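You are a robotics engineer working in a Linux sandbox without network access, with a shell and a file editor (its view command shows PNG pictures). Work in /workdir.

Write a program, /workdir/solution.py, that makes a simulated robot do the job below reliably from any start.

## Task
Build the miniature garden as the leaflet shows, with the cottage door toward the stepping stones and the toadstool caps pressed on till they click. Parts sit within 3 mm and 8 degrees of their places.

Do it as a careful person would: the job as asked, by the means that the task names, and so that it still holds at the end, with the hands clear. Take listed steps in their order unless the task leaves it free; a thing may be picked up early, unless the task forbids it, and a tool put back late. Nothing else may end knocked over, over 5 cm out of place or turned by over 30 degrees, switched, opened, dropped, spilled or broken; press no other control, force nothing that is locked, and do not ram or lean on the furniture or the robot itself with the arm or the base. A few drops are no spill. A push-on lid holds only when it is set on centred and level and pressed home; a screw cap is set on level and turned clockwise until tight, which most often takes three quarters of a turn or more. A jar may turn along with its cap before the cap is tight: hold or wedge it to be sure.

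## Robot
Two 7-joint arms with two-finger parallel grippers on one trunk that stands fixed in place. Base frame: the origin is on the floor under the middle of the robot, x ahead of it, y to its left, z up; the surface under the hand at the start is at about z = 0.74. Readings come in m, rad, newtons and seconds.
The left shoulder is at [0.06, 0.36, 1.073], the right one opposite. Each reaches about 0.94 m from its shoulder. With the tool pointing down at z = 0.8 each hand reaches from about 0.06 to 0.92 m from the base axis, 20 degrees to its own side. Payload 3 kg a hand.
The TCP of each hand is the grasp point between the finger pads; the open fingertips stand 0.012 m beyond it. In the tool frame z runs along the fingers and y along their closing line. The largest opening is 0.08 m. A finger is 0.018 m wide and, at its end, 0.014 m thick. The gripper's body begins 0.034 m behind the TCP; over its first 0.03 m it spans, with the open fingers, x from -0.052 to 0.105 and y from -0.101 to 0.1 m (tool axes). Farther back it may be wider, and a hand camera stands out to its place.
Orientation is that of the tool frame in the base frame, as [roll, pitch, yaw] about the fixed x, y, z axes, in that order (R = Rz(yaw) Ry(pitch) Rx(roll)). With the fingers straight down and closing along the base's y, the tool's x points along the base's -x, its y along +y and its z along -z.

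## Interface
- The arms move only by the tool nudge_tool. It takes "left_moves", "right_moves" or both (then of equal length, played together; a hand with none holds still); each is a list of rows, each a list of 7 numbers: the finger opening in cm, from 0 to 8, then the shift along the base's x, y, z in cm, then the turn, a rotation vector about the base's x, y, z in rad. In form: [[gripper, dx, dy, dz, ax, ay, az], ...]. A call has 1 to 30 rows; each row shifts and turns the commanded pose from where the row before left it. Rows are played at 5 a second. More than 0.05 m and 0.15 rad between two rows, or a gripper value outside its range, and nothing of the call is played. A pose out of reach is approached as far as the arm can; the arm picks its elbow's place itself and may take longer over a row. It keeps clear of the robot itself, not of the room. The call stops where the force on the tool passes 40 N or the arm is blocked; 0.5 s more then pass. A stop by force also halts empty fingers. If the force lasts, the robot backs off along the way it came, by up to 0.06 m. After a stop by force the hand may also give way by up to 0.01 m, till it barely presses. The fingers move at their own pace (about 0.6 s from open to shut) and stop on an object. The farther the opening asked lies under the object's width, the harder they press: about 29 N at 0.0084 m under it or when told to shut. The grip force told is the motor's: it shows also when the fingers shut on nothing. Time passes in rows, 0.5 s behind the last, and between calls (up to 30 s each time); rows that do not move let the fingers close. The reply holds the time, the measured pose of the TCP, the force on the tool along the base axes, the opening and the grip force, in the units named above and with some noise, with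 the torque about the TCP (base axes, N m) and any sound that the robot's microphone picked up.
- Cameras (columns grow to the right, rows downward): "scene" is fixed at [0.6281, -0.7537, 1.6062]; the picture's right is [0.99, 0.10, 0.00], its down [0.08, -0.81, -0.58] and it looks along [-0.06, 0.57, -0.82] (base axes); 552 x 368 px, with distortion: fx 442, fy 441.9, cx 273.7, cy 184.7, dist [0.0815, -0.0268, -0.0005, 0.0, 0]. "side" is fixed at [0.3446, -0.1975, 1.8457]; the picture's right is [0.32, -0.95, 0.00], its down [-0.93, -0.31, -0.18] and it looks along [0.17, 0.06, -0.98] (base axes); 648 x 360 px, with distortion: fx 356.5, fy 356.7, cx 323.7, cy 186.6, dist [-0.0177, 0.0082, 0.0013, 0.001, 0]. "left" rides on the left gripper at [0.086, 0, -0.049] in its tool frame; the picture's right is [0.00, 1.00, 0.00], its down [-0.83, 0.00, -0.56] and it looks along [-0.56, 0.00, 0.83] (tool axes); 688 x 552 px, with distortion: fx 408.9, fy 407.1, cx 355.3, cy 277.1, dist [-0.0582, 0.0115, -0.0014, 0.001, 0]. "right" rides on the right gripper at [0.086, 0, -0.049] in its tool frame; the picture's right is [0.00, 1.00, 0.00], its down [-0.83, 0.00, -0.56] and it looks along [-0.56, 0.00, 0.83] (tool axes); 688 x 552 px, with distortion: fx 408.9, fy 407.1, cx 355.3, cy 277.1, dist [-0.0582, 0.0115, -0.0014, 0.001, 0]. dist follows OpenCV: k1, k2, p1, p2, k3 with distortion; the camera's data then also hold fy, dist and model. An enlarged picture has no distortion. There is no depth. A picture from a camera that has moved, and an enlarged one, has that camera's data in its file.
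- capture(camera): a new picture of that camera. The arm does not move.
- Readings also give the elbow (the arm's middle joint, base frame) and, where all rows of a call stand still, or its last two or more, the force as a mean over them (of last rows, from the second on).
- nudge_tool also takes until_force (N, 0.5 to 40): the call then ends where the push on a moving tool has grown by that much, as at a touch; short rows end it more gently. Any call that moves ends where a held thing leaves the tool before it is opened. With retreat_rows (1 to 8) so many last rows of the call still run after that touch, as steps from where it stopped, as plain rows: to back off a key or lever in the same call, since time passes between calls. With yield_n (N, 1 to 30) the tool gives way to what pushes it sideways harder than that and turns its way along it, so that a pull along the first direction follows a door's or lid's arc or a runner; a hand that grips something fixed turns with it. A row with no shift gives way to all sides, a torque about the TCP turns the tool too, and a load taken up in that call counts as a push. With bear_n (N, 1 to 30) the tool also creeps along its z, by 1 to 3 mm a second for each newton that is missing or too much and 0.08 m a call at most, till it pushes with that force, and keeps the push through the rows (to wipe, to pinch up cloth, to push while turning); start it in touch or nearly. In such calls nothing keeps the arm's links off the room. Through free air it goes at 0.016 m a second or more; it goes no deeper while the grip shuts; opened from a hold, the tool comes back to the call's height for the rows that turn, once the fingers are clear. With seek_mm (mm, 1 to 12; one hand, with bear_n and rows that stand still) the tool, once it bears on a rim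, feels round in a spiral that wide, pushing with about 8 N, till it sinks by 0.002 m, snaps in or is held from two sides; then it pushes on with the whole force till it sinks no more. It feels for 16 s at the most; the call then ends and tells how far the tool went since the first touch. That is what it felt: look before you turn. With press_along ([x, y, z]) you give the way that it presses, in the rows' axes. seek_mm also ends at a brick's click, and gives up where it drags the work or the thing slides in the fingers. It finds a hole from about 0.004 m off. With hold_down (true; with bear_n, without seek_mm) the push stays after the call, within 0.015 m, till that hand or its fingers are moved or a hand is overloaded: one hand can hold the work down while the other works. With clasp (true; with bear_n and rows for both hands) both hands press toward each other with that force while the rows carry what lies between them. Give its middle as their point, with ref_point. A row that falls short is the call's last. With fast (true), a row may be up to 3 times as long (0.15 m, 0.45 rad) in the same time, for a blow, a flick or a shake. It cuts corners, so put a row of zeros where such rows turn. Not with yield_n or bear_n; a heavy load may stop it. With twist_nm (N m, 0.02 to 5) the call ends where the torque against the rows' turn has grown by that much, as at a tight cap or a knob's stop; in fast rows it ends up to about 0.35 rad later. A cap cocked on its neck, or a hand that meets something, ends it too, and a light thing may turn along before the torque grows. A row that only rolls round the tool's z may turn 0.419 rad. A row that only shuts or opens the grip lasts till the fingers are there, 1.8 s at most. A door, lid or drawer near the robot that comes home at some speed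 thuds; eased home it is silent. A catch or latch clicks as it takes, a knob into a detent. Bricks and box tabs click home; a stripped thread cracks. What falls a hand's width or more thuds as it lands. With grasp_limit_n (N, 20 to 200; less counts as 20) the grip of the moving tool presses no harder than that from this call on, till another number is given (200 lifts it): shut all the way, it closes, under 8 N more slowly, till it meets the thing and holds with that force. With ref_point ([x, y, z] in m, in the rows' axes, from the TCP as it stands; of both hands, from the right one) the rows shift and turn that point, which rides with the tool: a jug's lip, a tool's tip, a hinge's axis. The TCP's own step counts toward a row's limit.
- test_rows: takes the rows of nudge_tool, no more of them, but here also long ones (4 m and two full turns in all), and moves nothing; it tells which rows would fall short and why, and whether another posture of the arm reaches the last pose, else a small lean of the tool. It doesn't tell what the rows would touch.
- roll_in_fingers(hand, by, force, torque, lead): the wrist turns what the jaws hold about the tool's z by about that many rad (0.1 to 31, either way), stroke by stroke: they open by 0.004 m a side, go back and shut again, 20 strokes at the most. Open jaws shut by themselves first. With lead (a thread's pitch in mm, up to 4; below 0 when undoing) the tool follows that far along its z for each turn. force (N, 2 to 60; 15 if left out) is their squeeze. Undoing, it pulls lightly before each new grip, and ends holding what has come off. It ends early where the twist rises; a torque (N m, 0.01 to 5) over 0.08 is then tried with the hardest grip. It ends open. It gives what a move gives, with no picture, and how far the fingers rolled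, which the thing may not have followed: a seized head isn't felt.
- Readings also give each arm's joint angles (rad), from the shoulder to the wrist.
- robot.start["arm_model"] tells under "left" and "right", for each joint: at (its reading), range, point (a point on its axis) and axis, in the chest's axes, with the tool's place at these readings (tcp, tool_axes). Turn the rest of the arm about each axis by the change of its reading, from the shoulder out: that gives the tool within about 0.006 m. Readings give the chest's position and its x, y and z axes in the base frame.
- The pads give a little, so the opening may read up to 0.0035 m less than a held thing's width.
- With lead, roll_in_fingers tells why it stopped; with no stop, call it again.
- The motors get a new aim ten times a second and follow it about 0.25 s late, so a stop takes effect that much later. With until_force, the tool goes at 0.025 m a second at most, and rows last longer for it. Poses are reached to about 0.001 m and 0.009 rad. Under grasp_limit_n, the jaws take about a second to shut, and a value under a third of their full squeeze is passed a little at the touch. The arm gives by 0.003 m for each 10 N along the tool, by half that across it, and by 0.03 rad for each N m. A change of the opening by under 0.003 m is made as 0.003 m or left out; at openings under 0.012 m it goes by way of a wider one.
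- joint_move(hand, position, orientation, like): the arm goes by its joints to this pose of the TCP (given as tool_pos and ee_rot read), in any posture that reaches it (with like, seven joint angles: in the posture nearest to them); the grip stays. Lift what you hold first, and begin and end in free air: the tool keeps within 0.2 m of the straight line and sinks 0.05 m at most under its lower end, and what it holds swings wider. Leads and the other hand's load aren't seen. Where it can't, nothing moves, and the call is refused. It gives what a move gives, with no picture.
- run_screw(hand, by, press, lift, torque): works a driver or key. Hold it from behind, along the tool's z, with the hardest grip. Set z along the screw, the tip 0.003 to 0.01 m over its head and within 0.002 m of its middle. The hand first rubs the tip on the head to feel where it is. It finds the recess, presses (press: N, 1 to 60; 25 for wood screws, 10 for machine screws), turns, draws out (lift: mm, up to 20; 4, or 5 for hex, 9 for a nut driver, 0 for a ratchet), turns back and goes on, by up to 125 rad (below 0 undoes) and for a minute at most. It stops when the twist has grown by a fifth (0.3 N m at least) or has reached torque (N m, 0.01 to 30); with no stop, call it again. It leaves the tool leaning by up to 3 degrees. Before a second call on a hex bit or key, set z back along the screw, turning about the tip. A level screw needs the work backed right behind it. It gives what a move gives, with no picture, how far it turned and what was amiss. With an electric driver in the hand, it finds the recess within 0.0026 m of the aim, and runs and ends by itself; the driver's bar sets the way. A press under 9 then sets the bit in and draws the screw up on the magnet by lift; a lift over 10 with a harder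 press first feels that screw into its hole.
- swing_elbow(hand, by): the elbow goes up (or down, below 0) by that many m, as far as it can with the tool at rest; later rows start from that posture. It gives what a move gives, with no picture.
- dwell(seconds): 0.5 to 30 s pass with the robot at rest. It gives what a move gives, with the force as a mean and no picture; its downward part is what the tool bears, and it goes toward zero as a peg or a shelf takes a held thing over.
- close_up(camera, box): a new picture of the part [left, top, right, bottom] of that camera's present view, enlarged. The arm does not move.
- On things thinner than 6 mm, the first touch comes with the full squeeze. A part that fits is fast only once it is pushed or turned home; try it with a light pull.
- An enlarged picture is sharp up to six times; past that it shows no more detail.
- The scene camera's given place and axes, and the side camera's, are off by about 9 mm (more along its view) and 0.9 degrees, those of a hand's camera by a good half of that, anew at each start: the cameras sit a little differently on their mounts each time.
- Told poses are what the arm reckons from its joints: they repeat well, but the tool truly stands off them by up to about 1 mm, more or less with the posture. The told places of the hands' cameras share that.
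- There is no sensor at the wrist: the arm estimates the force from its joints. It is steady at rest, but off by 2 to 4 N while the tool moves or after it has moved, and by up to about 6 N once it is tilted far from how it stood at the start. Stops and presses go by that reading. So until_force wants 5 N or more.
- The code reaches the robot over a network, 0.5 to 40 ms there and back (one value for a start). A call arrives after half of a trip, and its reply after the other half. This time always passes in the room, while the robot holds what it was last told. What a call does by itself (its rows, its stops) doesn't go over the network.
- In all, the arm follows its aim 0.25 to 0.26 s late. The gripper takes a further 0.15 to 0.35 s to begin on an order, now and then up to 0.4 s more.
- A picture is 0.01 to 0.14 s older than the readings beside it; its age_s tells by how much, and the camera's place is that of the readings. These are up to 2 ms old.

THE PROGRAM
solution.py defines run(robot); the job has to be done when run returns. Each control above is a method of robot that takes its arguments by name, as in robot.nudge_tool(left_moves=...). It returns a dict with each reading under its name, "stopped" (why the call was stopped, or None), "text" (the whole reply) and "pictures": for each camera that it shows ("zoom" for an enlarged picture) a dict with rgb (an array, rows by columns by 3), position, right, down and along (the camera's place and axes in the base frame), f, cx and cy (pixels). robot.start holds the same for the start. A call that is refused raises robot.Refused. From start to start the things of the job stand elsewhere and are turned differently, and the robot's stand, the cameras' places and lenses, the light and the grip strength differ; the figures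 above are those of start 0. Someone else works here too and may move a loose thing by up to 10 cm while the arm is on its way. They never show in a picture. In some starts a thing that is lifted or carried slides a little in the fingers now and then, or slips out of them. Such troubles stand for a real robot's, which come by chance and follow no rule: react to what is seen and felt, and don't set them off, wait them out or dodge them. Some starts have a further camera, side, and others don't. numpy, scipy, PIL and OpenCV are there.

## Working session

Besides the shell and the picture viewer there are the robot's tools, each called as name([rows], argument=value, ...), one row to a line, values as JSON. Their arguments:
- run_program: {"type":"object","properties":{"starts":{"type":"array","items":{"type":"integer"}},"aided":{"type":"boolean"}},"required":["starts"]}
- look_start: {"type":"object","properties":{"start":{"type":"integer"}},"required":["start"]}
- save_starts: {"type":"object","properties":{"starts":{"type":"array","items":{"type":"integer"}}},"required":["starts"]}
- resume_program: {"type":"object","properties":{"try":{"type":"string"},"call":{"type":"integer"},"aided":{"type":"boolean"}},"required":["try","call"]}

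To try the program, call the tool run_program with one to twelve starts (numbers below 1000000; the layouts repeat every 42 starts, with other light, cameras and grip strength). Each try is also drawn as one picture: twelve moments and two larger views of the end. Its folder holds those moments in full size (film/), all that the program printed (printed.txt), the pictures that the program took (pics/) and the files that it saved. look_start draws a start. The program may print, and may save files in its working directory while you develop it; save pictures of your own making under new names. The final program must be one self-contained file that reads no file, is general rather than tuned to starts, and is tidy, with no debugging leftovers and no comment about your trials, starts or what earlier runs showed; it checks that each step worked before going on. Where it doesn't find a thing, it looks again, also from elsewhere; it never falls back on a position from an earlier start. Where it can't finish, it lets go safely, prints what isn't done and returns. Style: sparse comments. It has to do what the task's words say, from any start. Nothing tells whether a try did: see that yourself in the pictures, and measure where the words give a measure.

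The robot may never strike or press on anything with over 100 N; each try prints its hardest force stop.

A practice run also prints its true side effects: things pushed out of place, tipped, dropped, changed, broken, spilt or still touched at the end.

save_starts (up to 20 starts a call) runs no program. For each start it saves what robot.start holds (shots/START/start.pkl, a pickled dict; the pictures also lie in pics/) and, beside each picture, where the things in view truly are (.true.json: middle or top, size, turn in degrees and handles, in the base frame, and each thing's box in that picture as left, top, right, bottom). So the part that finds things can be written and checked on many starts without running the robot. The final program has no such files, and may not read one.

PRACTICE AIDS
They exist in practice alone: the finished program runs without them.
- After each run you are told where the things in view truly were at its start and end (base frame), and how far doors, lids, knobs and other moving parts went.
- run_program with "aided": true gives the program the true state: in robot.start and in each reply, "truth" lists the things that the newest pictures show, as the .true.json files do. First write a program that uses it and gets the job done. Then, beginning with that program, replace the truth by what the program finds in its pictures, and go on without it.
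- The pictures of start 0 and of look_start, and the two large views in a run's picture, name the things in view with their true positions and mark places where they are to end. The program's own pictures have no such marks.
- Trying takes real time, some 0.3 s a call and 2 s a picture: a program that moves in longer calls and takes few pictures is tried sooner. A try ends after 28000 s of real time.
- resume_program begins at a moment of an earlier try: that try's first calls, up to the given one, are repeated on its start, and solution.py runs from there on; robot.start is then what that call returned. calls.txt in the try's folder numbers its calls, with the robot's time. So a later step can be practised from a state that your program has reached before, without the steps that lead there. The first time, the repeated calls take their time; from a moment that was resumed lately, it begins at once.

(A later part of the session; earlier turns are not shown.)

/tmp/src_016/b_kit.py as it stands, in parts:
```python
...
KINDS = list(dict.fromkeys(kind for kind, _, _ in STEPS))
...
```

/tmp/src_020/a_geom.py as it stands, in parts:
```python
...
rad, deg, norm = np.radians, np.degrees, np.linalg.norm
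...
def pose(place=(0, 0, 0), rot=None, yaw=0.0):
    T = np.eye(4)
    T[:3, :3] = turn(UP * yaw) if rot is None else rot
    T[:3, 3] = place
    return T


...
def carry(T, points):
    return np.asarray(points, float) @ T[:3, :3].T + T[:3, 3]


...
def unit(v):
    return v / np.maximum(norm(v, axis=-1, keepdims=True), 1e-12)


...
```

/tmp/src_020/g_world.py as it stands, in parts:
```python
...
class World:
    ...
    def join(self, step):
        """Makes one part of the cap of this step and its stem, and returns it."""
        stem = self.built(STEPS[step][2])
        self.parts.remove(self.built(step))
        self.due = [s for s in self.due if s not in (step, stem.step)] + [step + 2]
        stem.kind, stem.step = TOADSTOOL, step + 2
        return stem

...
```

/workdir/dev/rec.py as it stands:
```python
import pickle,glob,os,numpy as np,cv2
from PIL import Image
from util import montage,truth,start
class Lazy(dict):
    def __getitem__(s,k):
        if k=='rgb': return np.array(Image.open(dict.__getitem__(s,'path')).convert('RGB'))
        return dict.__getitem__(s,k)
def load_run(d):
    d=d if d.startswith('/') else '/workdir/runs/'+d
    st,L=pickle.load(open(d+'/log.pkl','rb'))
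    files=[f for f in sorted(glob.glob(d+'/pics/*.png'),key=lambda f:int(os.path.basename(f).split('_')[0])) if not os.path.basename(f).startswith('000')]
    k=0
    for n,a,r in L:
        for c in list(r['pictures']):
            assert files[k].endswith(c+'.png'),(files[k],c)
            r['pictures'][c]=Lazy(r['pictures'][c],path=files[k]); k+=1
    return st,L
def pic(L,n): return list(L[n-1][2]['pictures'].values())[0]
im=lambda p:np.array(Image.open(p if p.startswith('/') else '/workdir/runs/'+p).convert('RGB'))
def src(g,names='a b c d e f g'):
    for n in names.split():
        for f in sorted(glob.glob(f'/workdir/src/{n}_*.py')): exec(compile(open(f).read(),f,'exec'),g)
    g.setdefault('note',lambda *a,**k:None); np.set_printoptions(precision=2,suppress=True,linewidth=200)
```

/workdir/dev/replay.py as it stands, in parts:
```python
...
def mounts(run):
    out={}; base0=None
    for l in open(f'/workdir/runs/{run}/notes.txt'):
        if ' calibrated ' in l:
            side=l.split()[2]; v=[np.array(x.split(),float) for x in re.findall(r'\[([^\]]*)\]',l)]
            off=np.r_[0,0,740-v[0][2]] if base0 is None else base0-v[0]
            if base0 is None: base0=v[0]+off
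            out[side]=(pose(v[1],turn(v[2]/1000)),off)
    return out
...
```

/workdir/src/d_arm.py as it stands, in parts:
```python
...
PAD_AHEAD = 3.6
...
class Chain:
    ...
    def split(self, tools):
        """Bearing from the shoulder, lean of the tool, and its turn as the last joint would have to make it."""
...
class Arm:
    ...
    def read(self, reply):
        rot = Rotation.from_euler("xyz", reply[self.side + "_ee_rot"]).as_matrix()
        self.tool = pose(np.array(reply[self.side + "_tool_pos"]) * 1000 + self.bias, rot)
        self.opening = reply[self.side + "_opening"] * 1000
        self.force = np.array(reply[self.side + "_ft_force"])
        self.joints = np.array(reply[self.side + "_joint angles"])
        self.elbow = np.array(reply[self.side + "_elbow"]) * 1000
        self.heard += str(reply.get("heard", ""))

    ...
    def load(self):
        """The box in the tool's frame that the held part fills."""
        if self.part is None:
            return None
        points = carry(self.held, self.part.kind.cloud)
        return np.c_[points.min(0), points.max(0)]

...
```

```bash
cd /workdir/dev; cat > pinches.py <<'E'
from replay import *
K={k.name:k for k in KINDS}
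for pre in sys.argv[1:]:
  for f in sorted(glob.glob(f'/workdir/runs/{pre}*/notes.txt')):
    run=f.split('/')[-2]; L=None; pin=None; lines=open(f).read().split('\n')
    for i,l in enumerate(lines):
        w=l.split()
        if len(w)<3: continue
        if w[1]=='pinch' and w[2]!='inf': pin=[float(x) for x in re.findall(r'float64\(([-\d\.]*)\)',l)]; side='left' if 'left' in l else 'right'
        if w[1]=='chosen' and w[2]!='inf': pin=None
        if w[1]=='refit': kind=K[l[l.index('refit')+6:l.index(' [')]]; p=np.array(re.findall(r'\[([^\]]*)\]',l)[0].split(),float)
        if w[1] in('grip','MISHAP') and pin:
            L=L or pickle.load(open(f.replace('notes.txt','log.pkl'),'rb'))[1]; r=[x for x in L[:int(w[0])] if side+'_ee_rot' in x[2]][-1][2]
            T=pose(np.array(r[side+'_tool_pos'])*1000,Rotation.from_euler('xyz',r[side+'_ee_rot']).as_matrix()); pads=carry(T,(0,0,PAD_AHEAD))
            fw=unit(T[:3,2]*(1,1,0))
            print(run[4:],w[0],kind.name[:14].ljust(14),'h',round(pads[2]-p[2]),'short',round((p-pads)@fw),'pitch',round(deg(np.arccos(-T[2,2]))),'cam',int(np.sign(T[2,0])),'push',round((pin[1]-pin[0]-10)/2),'cost',round(pin[2],1),'|',' '.join(w[1:])[:70], '<<' if 'MISHAP' in lines[i+1] else '',lines[i+1].split()[-1] if 'MISHAP' in lines[i+1] else '')
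            pin=None
E
python3 pinches.py 013 014 015 016 020 021
```

```text
start1 260 toadstool stem h 33 short 6 pitch 61 cam 1 push 0 cost 4.7 | grip 11.8 12.82 [ 0. -2.2 2.2] [-0.24 -0.48 0.34]  
start12 66 cottage        h 24 short 16 pitch 35 cam 1 push 0 cost 3.5 | grip 41.8 48.57 [-0.5 0.2 1. ] [-1.23 -0.83 -0.44]  
start12 355 chimney        h 10 short -1 pitch 7 cam -1 push 0 cost 1.8 | grip 37.5 38.17 [0.1 0.7 1.7] [-0.21 -1.03 1.19]  
start7 73 cottage        h 46 short 5 pitch 50 cam 1 push 0 cost 5.0 | grip 39.7 57.02 [-1.7 2.6 2.9] [ 0.44 -0.59 0.6 ]  
start14 267 picket fence   h 12 short -20 pitch 10 cam 1 push 1 cost 2.7 | grip 6.5 62.78 [4.2 2.2 9.7] [2.78 0.1 7.14]  
start14 401 toadstool stem h 5 short 2 pitch 32 cam 1 push 6 cost 2.9 | grip 34.2 35.41 [ 0.4 -0.5 -0.4] [0.4 0.1 1.52]  
start2 233 picket fence   h -3 short 27 pitch 5 cam -1 push 6 cost 5.5 | grip 39.3 41.92 [-1.5 0.1 3.3] [ 0.31 -0.18 -0.33]  
start5 347 toadstool stem h 2 short 11 pitch 22 cam -1 push 9 cost 4.5 | grip 33.8 35.04 [-0.1 0.5 0.1] [ 0.04 -0.43 -0.14]  
start16 189 chimney        h 6 short -2 pitch 1 cam -1 push 0 cost 1.6 | grip 37.4 38.06 [-0.6 -1. 1.5] [-0.35 -0.07 -0.77]  
start42 207 picket fence   h 33 short 1 pitch 43 cam 1 push 0 cost 4.2 | grip 49.8 50.53 [2.5 1.9 2.2] [ 0.13 0.72 -0.62]  
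start49 73 cottage        h 35 short 20 pitch 45 cam 1 push 0 cost 4.7 | grip 40.3 48.34 [ 0. 0.4 -1. ] [-0.64 0.29 0.43]  
start54 67 cottage        h 23 short 15 pitch 35 cam 1 push 0 cost 3.5 | grip 41.0 48.65 [-0.6 -1.1 2.3] [ 0.32 0.5 -1.05]  
start103 49 fir trunk      h 69 short 3 pitch 43 cam -1 push 25 cost 9.8 | grip 6.9 7.96 [-2.4 -0.6 4.5] [ 1.68 -0.35 3.08]  
start103 195 lamp post      h 38 short -2 pitch 33 cam 1 push 23 cost 4.6 | grip 12.6 12.63 [1.3 2.5 4.8] [-0.16 0.56 0.92]  
start103 279 picket fence   h 14 short 15 pitch 38 cam 1 push 6 cost 4.2 | grip 11.1 15.98 [-2.7 0.3 0.6] [-0.14 1.08 0.57]  
start43 88 lower fir tier h 15 short 9 pitch 39 cam 1 push 7 cost 2.5 | grip 49.7 51.51 [-0.9 1.4 0.6] [-0.66 0.66 0.13]  
start43 156 fir top        h 15 short -5 pitch 43 cam 1 push 13 cost 4.5 | grip 37.0 37.77 [-2.5 1.7 0.2] [-0.61 0.11 0.65]  
start43 328 toadstool stem h 35 short 3 pitch 34 cam -1 push 23 cost 7.4 | grip 0.0 12.68 [-1.1 1.6 0.1] [ 0.16 -0.06 0.77] << well
start43 346 toadstool stem h 7 short 23 pitch 40 cam 1 push 9 cost 4.2 | grip 0.0 19.19 [-0.6 2.1 -1.1] [ 0.09 0.38 -0.23] << well
start84 240 picket fence   h 20 short 1 pitch 49 cam 1 push 0 cost 2.7 | grip 2.6 50.69 [-1.8 -1.7 -0.3] [ 0.63 -0.32 -0.41]  
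start84 495 toadstool stem h 18 short 5 pitch 45 cam 1 push 0 cost 1.8 | grip 15.2 16.66 [0.3 0.6 0.6] [ 0.43 -1. 0.48]  
start85 96 lower fir tier h 15 short 12 pitch 38 cam 1 push 8 cost 2.9 | grip 0.0 50.21 [ 1.1 0.7 -0.5] [ 0.36 -0.89 0.42] << well
start85 154 fir top        h 15 short -6 pitch 32 cam 1 push 13 cost 3.5 | grip 36.5 37.82 [-1. -1.5 0.6] [-0.17 -0.19 0.7 ]  
start85 327 toadstool stem h 53 short 47 pitch 53 cam 1 push 0 cost 3.9 | MISHAP the toadstool stem needs another grasp  
start85 338 toadstool stem h 34 short 4 pitch 35 cam -1 push 29 cost 8.4 | grip 10.8 12.62 [ 2.3 0.6 -1.4] [ 0.06 -0.54 0.42]  
start87 50 fir trunk      h 57 short 2 pitch 43 cam -1 push 0 cost 4.4 | grip 7.2 7.94 [-1.6 -0.7 0.7] [ 0.73 0.33 -0. ]  
start87 129 lower fir tier h 17 short -14 pitch 45 cam 1 push 9 cost 3.7 | grip 42.6 47.39 [ 0.3 -1.2 3.4] [0.64 0.27 2.93]  
start87 223 chimney        h 22 short 1 pitch 35 cam 1 push 0 cost 2.0 | grip 17.1 17.04 [-1.4 -2.1 1.7] [ 0.69 -0.52 0.35]  
start87 269 lamp post      h 57 short 4 pitch 46 cam -1 push 0 cost 3.9 | grip 14.1 14.63 [-0.4 1.4 0. ] [-0.02 -0.89 0.16]  
start89 139 fir top        h 19 short -9 pitch 35 cam 1 push 9 cost 3.3 | grip 0.0 35.36 [2.6 0.3 4.4] [ 0.53 -0.11 1.17] << well
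start90 175 lamp post      h 44 short -3 pitch 35 cam -1 push 0 cost 2.7 | grip 12.5 14.55 [-0.6 1.2 0.1] [0.29 0.53 0.31]  
start91 78 cottage        h 30 short 17 pitch 49 cam 1 push 0 cost 4.2 | grip 41.0 49.07 [-2. -0.2 2.1] [-0.48 -0.49 -0.45]  
start94 51 fir trunk      h 56 short 1 pitch 41 cam 1 push 25 cost 7.2 | grip 7.2 7.98 [1.5 3.5 4.9] [ 1.48 -0.56 5.02]  
start94 118 lower fir tier h 16 short -6 pitch 41 cam 1 push 0 cost 1.5 | grip 50.4 51.47 [-0.4 3.5 -2.3] [ 0.15 -0.22 -0.19]  
start96 70 cottage        h 28 short 7 pitch 39 cam 1 push 0 cost 2.7 | grip 42.8 51.03 [ 0.1 -1.3 0.2] [-1.25 -0.35 -0.35]  
start96 135 cottage roof   h 19 short -4 pitch 40 cam 1 push 0 cost 2.7 | grip 53.6 66.01 [0.5 0. 3.5] [-0.36 -0.88 0.67]  
start96 245 footbridge     h 15 short 2 pitch 43 cam 1 push 0 cost 2.5 | grip 26.0 69.93 [-1.2 -0.1 1.1] [-0.03 0.41 0.59]  
start96 297 picket fence   h 30 short 18 pitch 51 cam 1 push 3 cost 6.1 | grip 2.8 14.71 [-0.7 -1.3 2.5] [-0.19 -1.02 0.51]  
start96 361 toadstool stem h 24 short 7 pitch 40 cam 1 push 22 cost 6.0 | grip 13.6 15.16 [-1.2 -1.3 0.4] [-0.26 0.22 0.07]  
start96 423 toadstool cap  h 49 short 8 pitch 39 cam 1 push 15 cost 3.5 | MISHAP the toadstool cap is not where it was  
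```

```bash
cd /workdir; wc -l src/*.py; cat src/e_plan.py
```

```text
   141 src/a_geom.py
   177 src/b_kit.py
   236 src/c_view.py
   315 src/d_arm.py
   232 src/e_plan.py
   271 src/f_find.py
   196 src/g_world.py
   591 src/h_job.py
  2159 total


# ---------------------------------------------------------------- clearance and grasps

LEANING = 0.55  # The tilt up to which a part still counts as standing.


class Room:
    """What the hand must keep off: a cloud of points, a level floor, the garden's base and the wall.

    leeway is added to all clearances, so that a plan under way is not given up over a small correction.
    """

    def __init__(self, floor, wall, base, clouds, leeway):
        self.floor, self.wall, self.base, self.leeway = floor, wall, base, leeway
        self.cloud = np.vstack([*clouds, carry(base, BASE_CLOUD)]).astype(np.float32)
        self.tree = cKDTree(self.cloud)

    def height(self, points):
        slab = (abs(carry(inv(self.base), points) - SLAB.middle) - SLAB.high + SLAB.middle).max(-1)
        return np.minimum(np.minimum(points[..., 2] - self.floor, slab), self.wall - points[..., 0])

    def gap(self, tools, opening):
        """For each tool pose the gap under the fingertips."""
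        return self.height(fingertips(tools, opening)).min(1)

    def clearance(self, tool, opening, boxes):
        room = min(60, self.height(carry(tool, corners(boxes))).min())
        near = self.tree.query_ball_point(carry(tool, (15, 0, -100)), 185)
        return min(room, hand_distance(carry(inv(tool), self.cloud[near]), opening, boxes)) if near else room

    def judge(self, chain, tools, opening, load=None):
        """Room round hand and arm, gap under the fingertips and slack of the joints, for each tool pose."""
        tools, opening = np.array(tools), np.broadcast_to(opening, len(tools))
        q, slack = chain.solve(tools)
        room, gap, ok = np.full(len(tools), -1.0), self.gap(tools, opening), slack > 0
        if ok.any():
            boxes = chain.body if load is None else np.vstack([chain.body, [load]])
            room[ok] = [self.clearance(tool, width, boxes) for tool, width in zip(tools[ok], opening[ok])]
            balls = chain.balls(q[ok])
            free = np.minimum(self.tree.query(balls, distance_upper_bound=120)[0], self.height(balls)).min(1) - 55
            room[ok] = np.minimum(room[ok], free) + self.leeway
        return room, gap, slack

    def route(self, arm, goal, opening):
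        """Poses that lead the arm to the goal through free air, or None."""
        start, chain, load = arm.aim, arm.chain, arm.load()
        ends, gaps, slacks = self.judge(chain, [start, goal], opening, load)
        ends, hub = np.minimum(ends, gaps), np.array([480, 200 * arm.sign, 0])

        def raised(T, z):
            return shifted(T, UP * max(0, z - T[2, 3]))

        for z, through_hub in [(0, False), (0.1, False), *itertools.product((870, 930, 1000, 1070), (False, True))]:
            z = max(start[2, 3], goal[2, 3]) if z == 0.1 else z
            stops = [start, raised(start, z), raised(goal, z), goal]
            if through_hub:
                stops[2:2] = [pose(hub + UP * z, T[:3, :3]) for T in (start, goal)]
            legs = [chain.between(a, b, 15, 0.065) for a, b in zip(stops, stops[1:]) if norm(a - b) > 1e-6] or [[goal]]
            poses = np.array(sum(legs, []))
            away = norm(poses[:, None, :3, 3] - [start[:3, 3], goal[:3, 3]], axis=2)
            room, gap, slack = self.judge(chain, poses, opening, load)
            need = np.minimum((ends - 1.5 + 0.15 * away).min(1), 18)
            if ((np.minimum(room, gap) > need) & (slack > min(0, slacks[0] - 0.01)) | (away[:, 0] < 50) & (slacks[0] <= 0)).all():
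                return [T for leg in legs for T in leg[::-2][::-1] + leg[-1:]][:-1]
        return None


class Grasp:
    """The tool's pose in a part's frame; grasps of one family differ only by a symmetry of the part.

    A grasp without a family is a pinch: it may turn and push the part, and has a way in of its own, given as
    offsets from the tool's pose, from the inside out.
    """

    def __init__(self, tool, width, cost, family, opening=None):
        self.tool, self.width, self.cost, self.family, self.way = tool, width, cost, family, None
        self.opening = min(max(width + 10, 16), 80) if opening is None else opening
        self.release = max(width + 6, 14) if opening is None else 80


def sunk(pitch):
    """How far the fingertips reach below the middle of the pads."""
    return 8.4 * abs(np.cos(pitch)) + 8 * abs(np.sin(pitch))


def grasps_of(room, part):
    """The grasps with the pads flat on the part that keep the fingertips off what it stands or lies on."""
    found, lies = [], tilt_of(part.T) > LEANING
    for directions, width, height, lowest, shifts, penalty in part.kind.grips:
        level = [d for d in directions if abs(part.T[2, :2] @ (np.cos(rad(d)), np.sin(rad(d)))) < (0.15 if lies else 0.36)]
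        for direction, pitch, shift in itertools.product(level, range(-180, 180, 5 if lies else 10), shifts):
            R = hand_rot(rad(direction - 90), rad(pitch))
            slant = deg(np.arccos(np.clip(-part.T[2, :3] @ R[:, 2], -1, 1)))
            if slant < 65:
                pads = turn(UP * rad(direction - 90)) @ (shift, 0, max(height, lowest + sunk(rad(pitch))))
                cost = penalty + (slant / 25) ** 2 + slant / 30 + abs(shift) / 20 + 10 * abs(part.T[2, :3] @ R[:, 1])
                family = (width, height, pitch, shift, direction % round(deg(part.kind.period)) if part.kind.keyed else 0)
                grasp = Grasp(pose(pads - PAD_AHEAD * R[:, 2], R), width, cost, family)
                lift = max(0, 1.7 - room.gap([part.T @ grasp.tool], grasp.opening)[0])
                grasp.tool = shifted(grasp.tool, lift * part.T[2, :3])
                if lift < 9 and box_distance(carry(inv(grasp.tool), part.kind.cloud).T, BODY).min() > 4:
                    found.append(grasp)
    return found


def pinches_of(room, chain, part, rng):
    """Level grasps from any side, off the middle too, for a part that stands where no proper grasp fits.

    They are drawn by chance, then round after round near the best so far of each direction; gives costs and grasps.
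    """
    kind, points = part.kind, carry(part.T, part.kind.cloud)
    floor, top = points[:, 2].min(), points[:, 2].max()
    low, high = np.array([(-7, 7), (-0.8, 1.2), (-5, 5), (-2, 2), (-0.3, 1), *[pm(0.35)] * 3]).T
    draws, best = rng.uniform(low, high, (20000, 8)), {}
    for spread in (1, 1, 1, 0.7, 0.5, 0.3, 0.3):
        yaw, pitch, shift, aside, height = draws[:, :5].T
        lowest = floor + sunk(pitch) + 2
        pads = carry(part.T, kind.shape.middle + draws[:, 5:] * (kind.shape.high - kind.shape.low))
        pads += np.c_[np.cos(yaw), np.sin(yaw), 0 * yaw] * shift[:, None]
        pads[:, 2] = np.maximum(lowest, lowest + (top - 2 - lowest) * height)
        tools = np.array([pose(p, hand_rot(a, b)) @ pose(-PAD_AHEAD * UP) for p, a, b in zip(pads, yaw, pitch)])
        reached = np.nonzero(chain.solve(tools)[1] > 0)[0][:2500]
        grasps = [pinch_at(chain, part, tools[k], aside[k] - np.clip(aside[k], -1, 1)) for k in reached]
        merit, held = np.full((len(grasps), 2), np.inf), [n for n, grasp in enumerate(grasps) if grasp]
        if held:
            free, gap, slack = room.judge(chain, [part.T @ grasps[n].tool for n in held], [grasps[n].opening for n in held])
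            merit[held] = np.c_[3 * tightness(free, gap, slack) + [grasps[n].cost for n in held], -free]
        for k, grasp, (cost, stuck) in zip(reached, grasps, merit):
            direction = wrap(yaw[k]) // 0.1, pitch[k] // 0.1
            if (cost, stuck) <= best.get(direction, (np.inf, np.inf))[:2]:
                best[direction] = cost, stuck, draws[k], grasp
        if not best:
            break
        noise = spread * rng.normal(0, (0.06, 0.06, 2, 0.5, 0.2, 0.12, 0.12, 0.12), (4000, 8))
        draws = np.clip(rng.choice([draw for _, _, draw, _ in best.values()], 4000) + noise, low, high)
    return sorted(((cost, grasp) for cost, _, _, grasp in best.values() if np.isfinite(cost)), key=lambda found: found[0])


def pinch_at(chain, part, tool, aside):
    """The pinch near a tool pose, or None if the pads find no hold; aside: how far off centre it is, from -1 to 1."""
    kind, tool, sides, normals = part.kind, inv(part.T) @ tool, [], []
    for sign in (-1, 1):
        eye = carry(tool, (0, 1e4 * sign, 0))
        depth, _, normal = kind.shape.cast(eye, unit(carry(tool, PAD) - eye))
        sides.append(sign * (1e4 - depth.min()))
        normals.append(normal[depth.argmin()])
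    width = sides[1] - sides[0]
    if not (3 < width < 70 and normals[0] @ normals[1] < -0.75 and max(normals @ part.T[2, :3]) < 0.25):
        return None
    push = aside * (70 - width) / 2
    tool, opening = tool @ pose((0, np.mean(sides) + push, 0)), width + 10 + 2 * abs(push)
    if hand_distance(carry(inv(tool), kind.cloud), opening, chain.body) < 3:
        return None
    lever = norm(carry(inv(tool), kind.weight)[[0, 2]] - (0, PAD_AHEAD))
    cost = abs(push) / 8 + 3 * np.arccos(min(normals[1] @ tool[:3, 1], 1)) + lever / 10 + 20 / np.isfinite(depth).sum()
    return Grasp(tool, width, cost, None, opening)


def standoff(tool, rise):
    """Where the hand stops to look, short of a pose that it will come down on."""
    return shifted(tool, UP * rise - 30 * tool[:3, 2])


def tightness(free, gap, slack):
    return np.where((free > 2) & (gap > 1), np.maximum(0, 10 - free) / 4 + np.maximum(0, 0.25 - slack) * 2, np.inf)


def prices(room, chain, tools, openings, rise):
    """What it costs to come down on each tool pose, counting tight places; infinite where it cannot be done."""
    tools, cost = np.array(tools), np.zeros(len(tools))
    openings = np.broadcast_to(openings, len(tools))
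    for weight, at in ((2, tools), (1, [shifted(t, UP * rise / 2) for t in tools]), (1, [standoff(t, rise) for t in tools])):
        ok = np.nonzero(np.isfinite(cost))[0]
        if len(ok):
            cost[ok] += weight * tightness(*room.judge(chain, np.array(at)[ok], openings[ok]))
    return cost


def way_price(room, chain, part, grasp, way):
    """What it costs to come to a grasp along the way."""
    stops = [shifted(part.T @ grasp.tool, offset) for offset in [0, *way]]
    poses = [stops[0], *(T for a, b in zip(stops, stops[1:]) for T in chain.between(a, b, 10, 1))]
    if min(hand_distance(carry(inv(T) @ part.T, part.kind.cloud), grasp.opening, chain.body) for T in poses) < 2:
        return np.inf
    return 4 * tightness(*room.judge(chain, poses, grasp.opening)).max()


def ways_in(tool):
    back, side = -tool[:3, 2], tool[:3, 1]
    for last in (back * 45, UP * 35, back * 25, UP * 16):
        for first in (back, UP, side, -side, back / 3 + side, back / 3 - side):
            yield [last / 2, last, last + 100 * first]


def passing(room, giver, taker, kind, tool, opening):
    """How a part with a tool at this pose in its frame can go to the other hand: cost, pose in the air and new grasp."""
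    away = [tool @ pose(-UP * d) for d in (0, 10, 20)]
    hand, ways = hand_cloud(opening, giver.body + (-3, 3)), []
    hand = np.vstack([carry(tool, hand), *(carry(T, hand[hand[:, 2] > -20]) for T in away[1:])])
    if min(hand_distance(carry(inv(T), kind.cloud), opening, giver.body) for T in away) > 1:
        for grasp in sorted(grasps_of(room, Part(kind, pose(UP * 2000))), key=lambda grasp: grasp.cost)[:400]:
            free, facing = np.inf, -tool[:3, 2] @ grasp.tool[:3, 2]
            for d in (0, 10, 20, 40):
                if free > 2.5 and facing < 0.8:
                    free = min(free, hand_distance(carry(inv(grasp.tool @ pose(-UP * d)), hand), grasp.opening, taker.body))
            if 2.5 < free < np.inf and hand_distance(carry(inv(grasp.tool), hand), grasp.width, taker.body) > 1:
                ways.append((grasp.cost + max(0, 6 - free) + 6 * max(facing, 0), grasp))
            if len(ways) == 60:
                break
    leans = [Rotation.from_euler("yxz", a, degrees=True).as_matrix()
             for a in itertools.product((20, 40, 55), (-8, 0, 8), (-20, 0, 20))]
    for cost, grasp in sorted(ways, key=lambda way: way[0])[:30]:
        one, other = tool[:3, 2], grasp.tool[:3, 2]
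        y, z = unit(other - one) * np.sign(giver.shoulder[1]), -unit(other + one)
        poses = np.array([pose((x, 0, 940), R @ [np.cross(y, z), y, z]) for R in leans for x in (480, 560, 640)])
        tools = [(chain, poses @ T @ pose(-UP * d)) for chain, T in ((giver, tool), (taker, grasp.tool)) for d in (0, 70)]
        slack = np.min([np.minimum(chain.solve(T)[1], -2 * T[:, 2, 2]) for chain, T in tools], axis=0)
        if slack.max() > 0.2:
            return cost + 10 * max(0, 0.4 - slack.max()), poses[slack.argmax()], grasp
    return np.inf, None, None


def resting(kind, tool, opening, attitude):
    """The pose nearest to the attitude in which a hand can leave a part on the floor z = 0, and how far it leans."""
    for lean in rad(sorted(range(-120, 121, 4), key=abs)):
        T = pose(rot=attitude @ turn(tool[:3, 1] * lean))
        T[2, 3] = -carry(T, kind.shape.points)[:, 2].min()
        drop = max(0, 1.5 - fingertips([T @ tool], opening)[..., 2].min(), 5 - carry(T @ tool, corners(BODY))[:, 2].min())
        if drop < 3:
            return shifted(T, UP * drop), abs(lean)
    return T, np.inf
```

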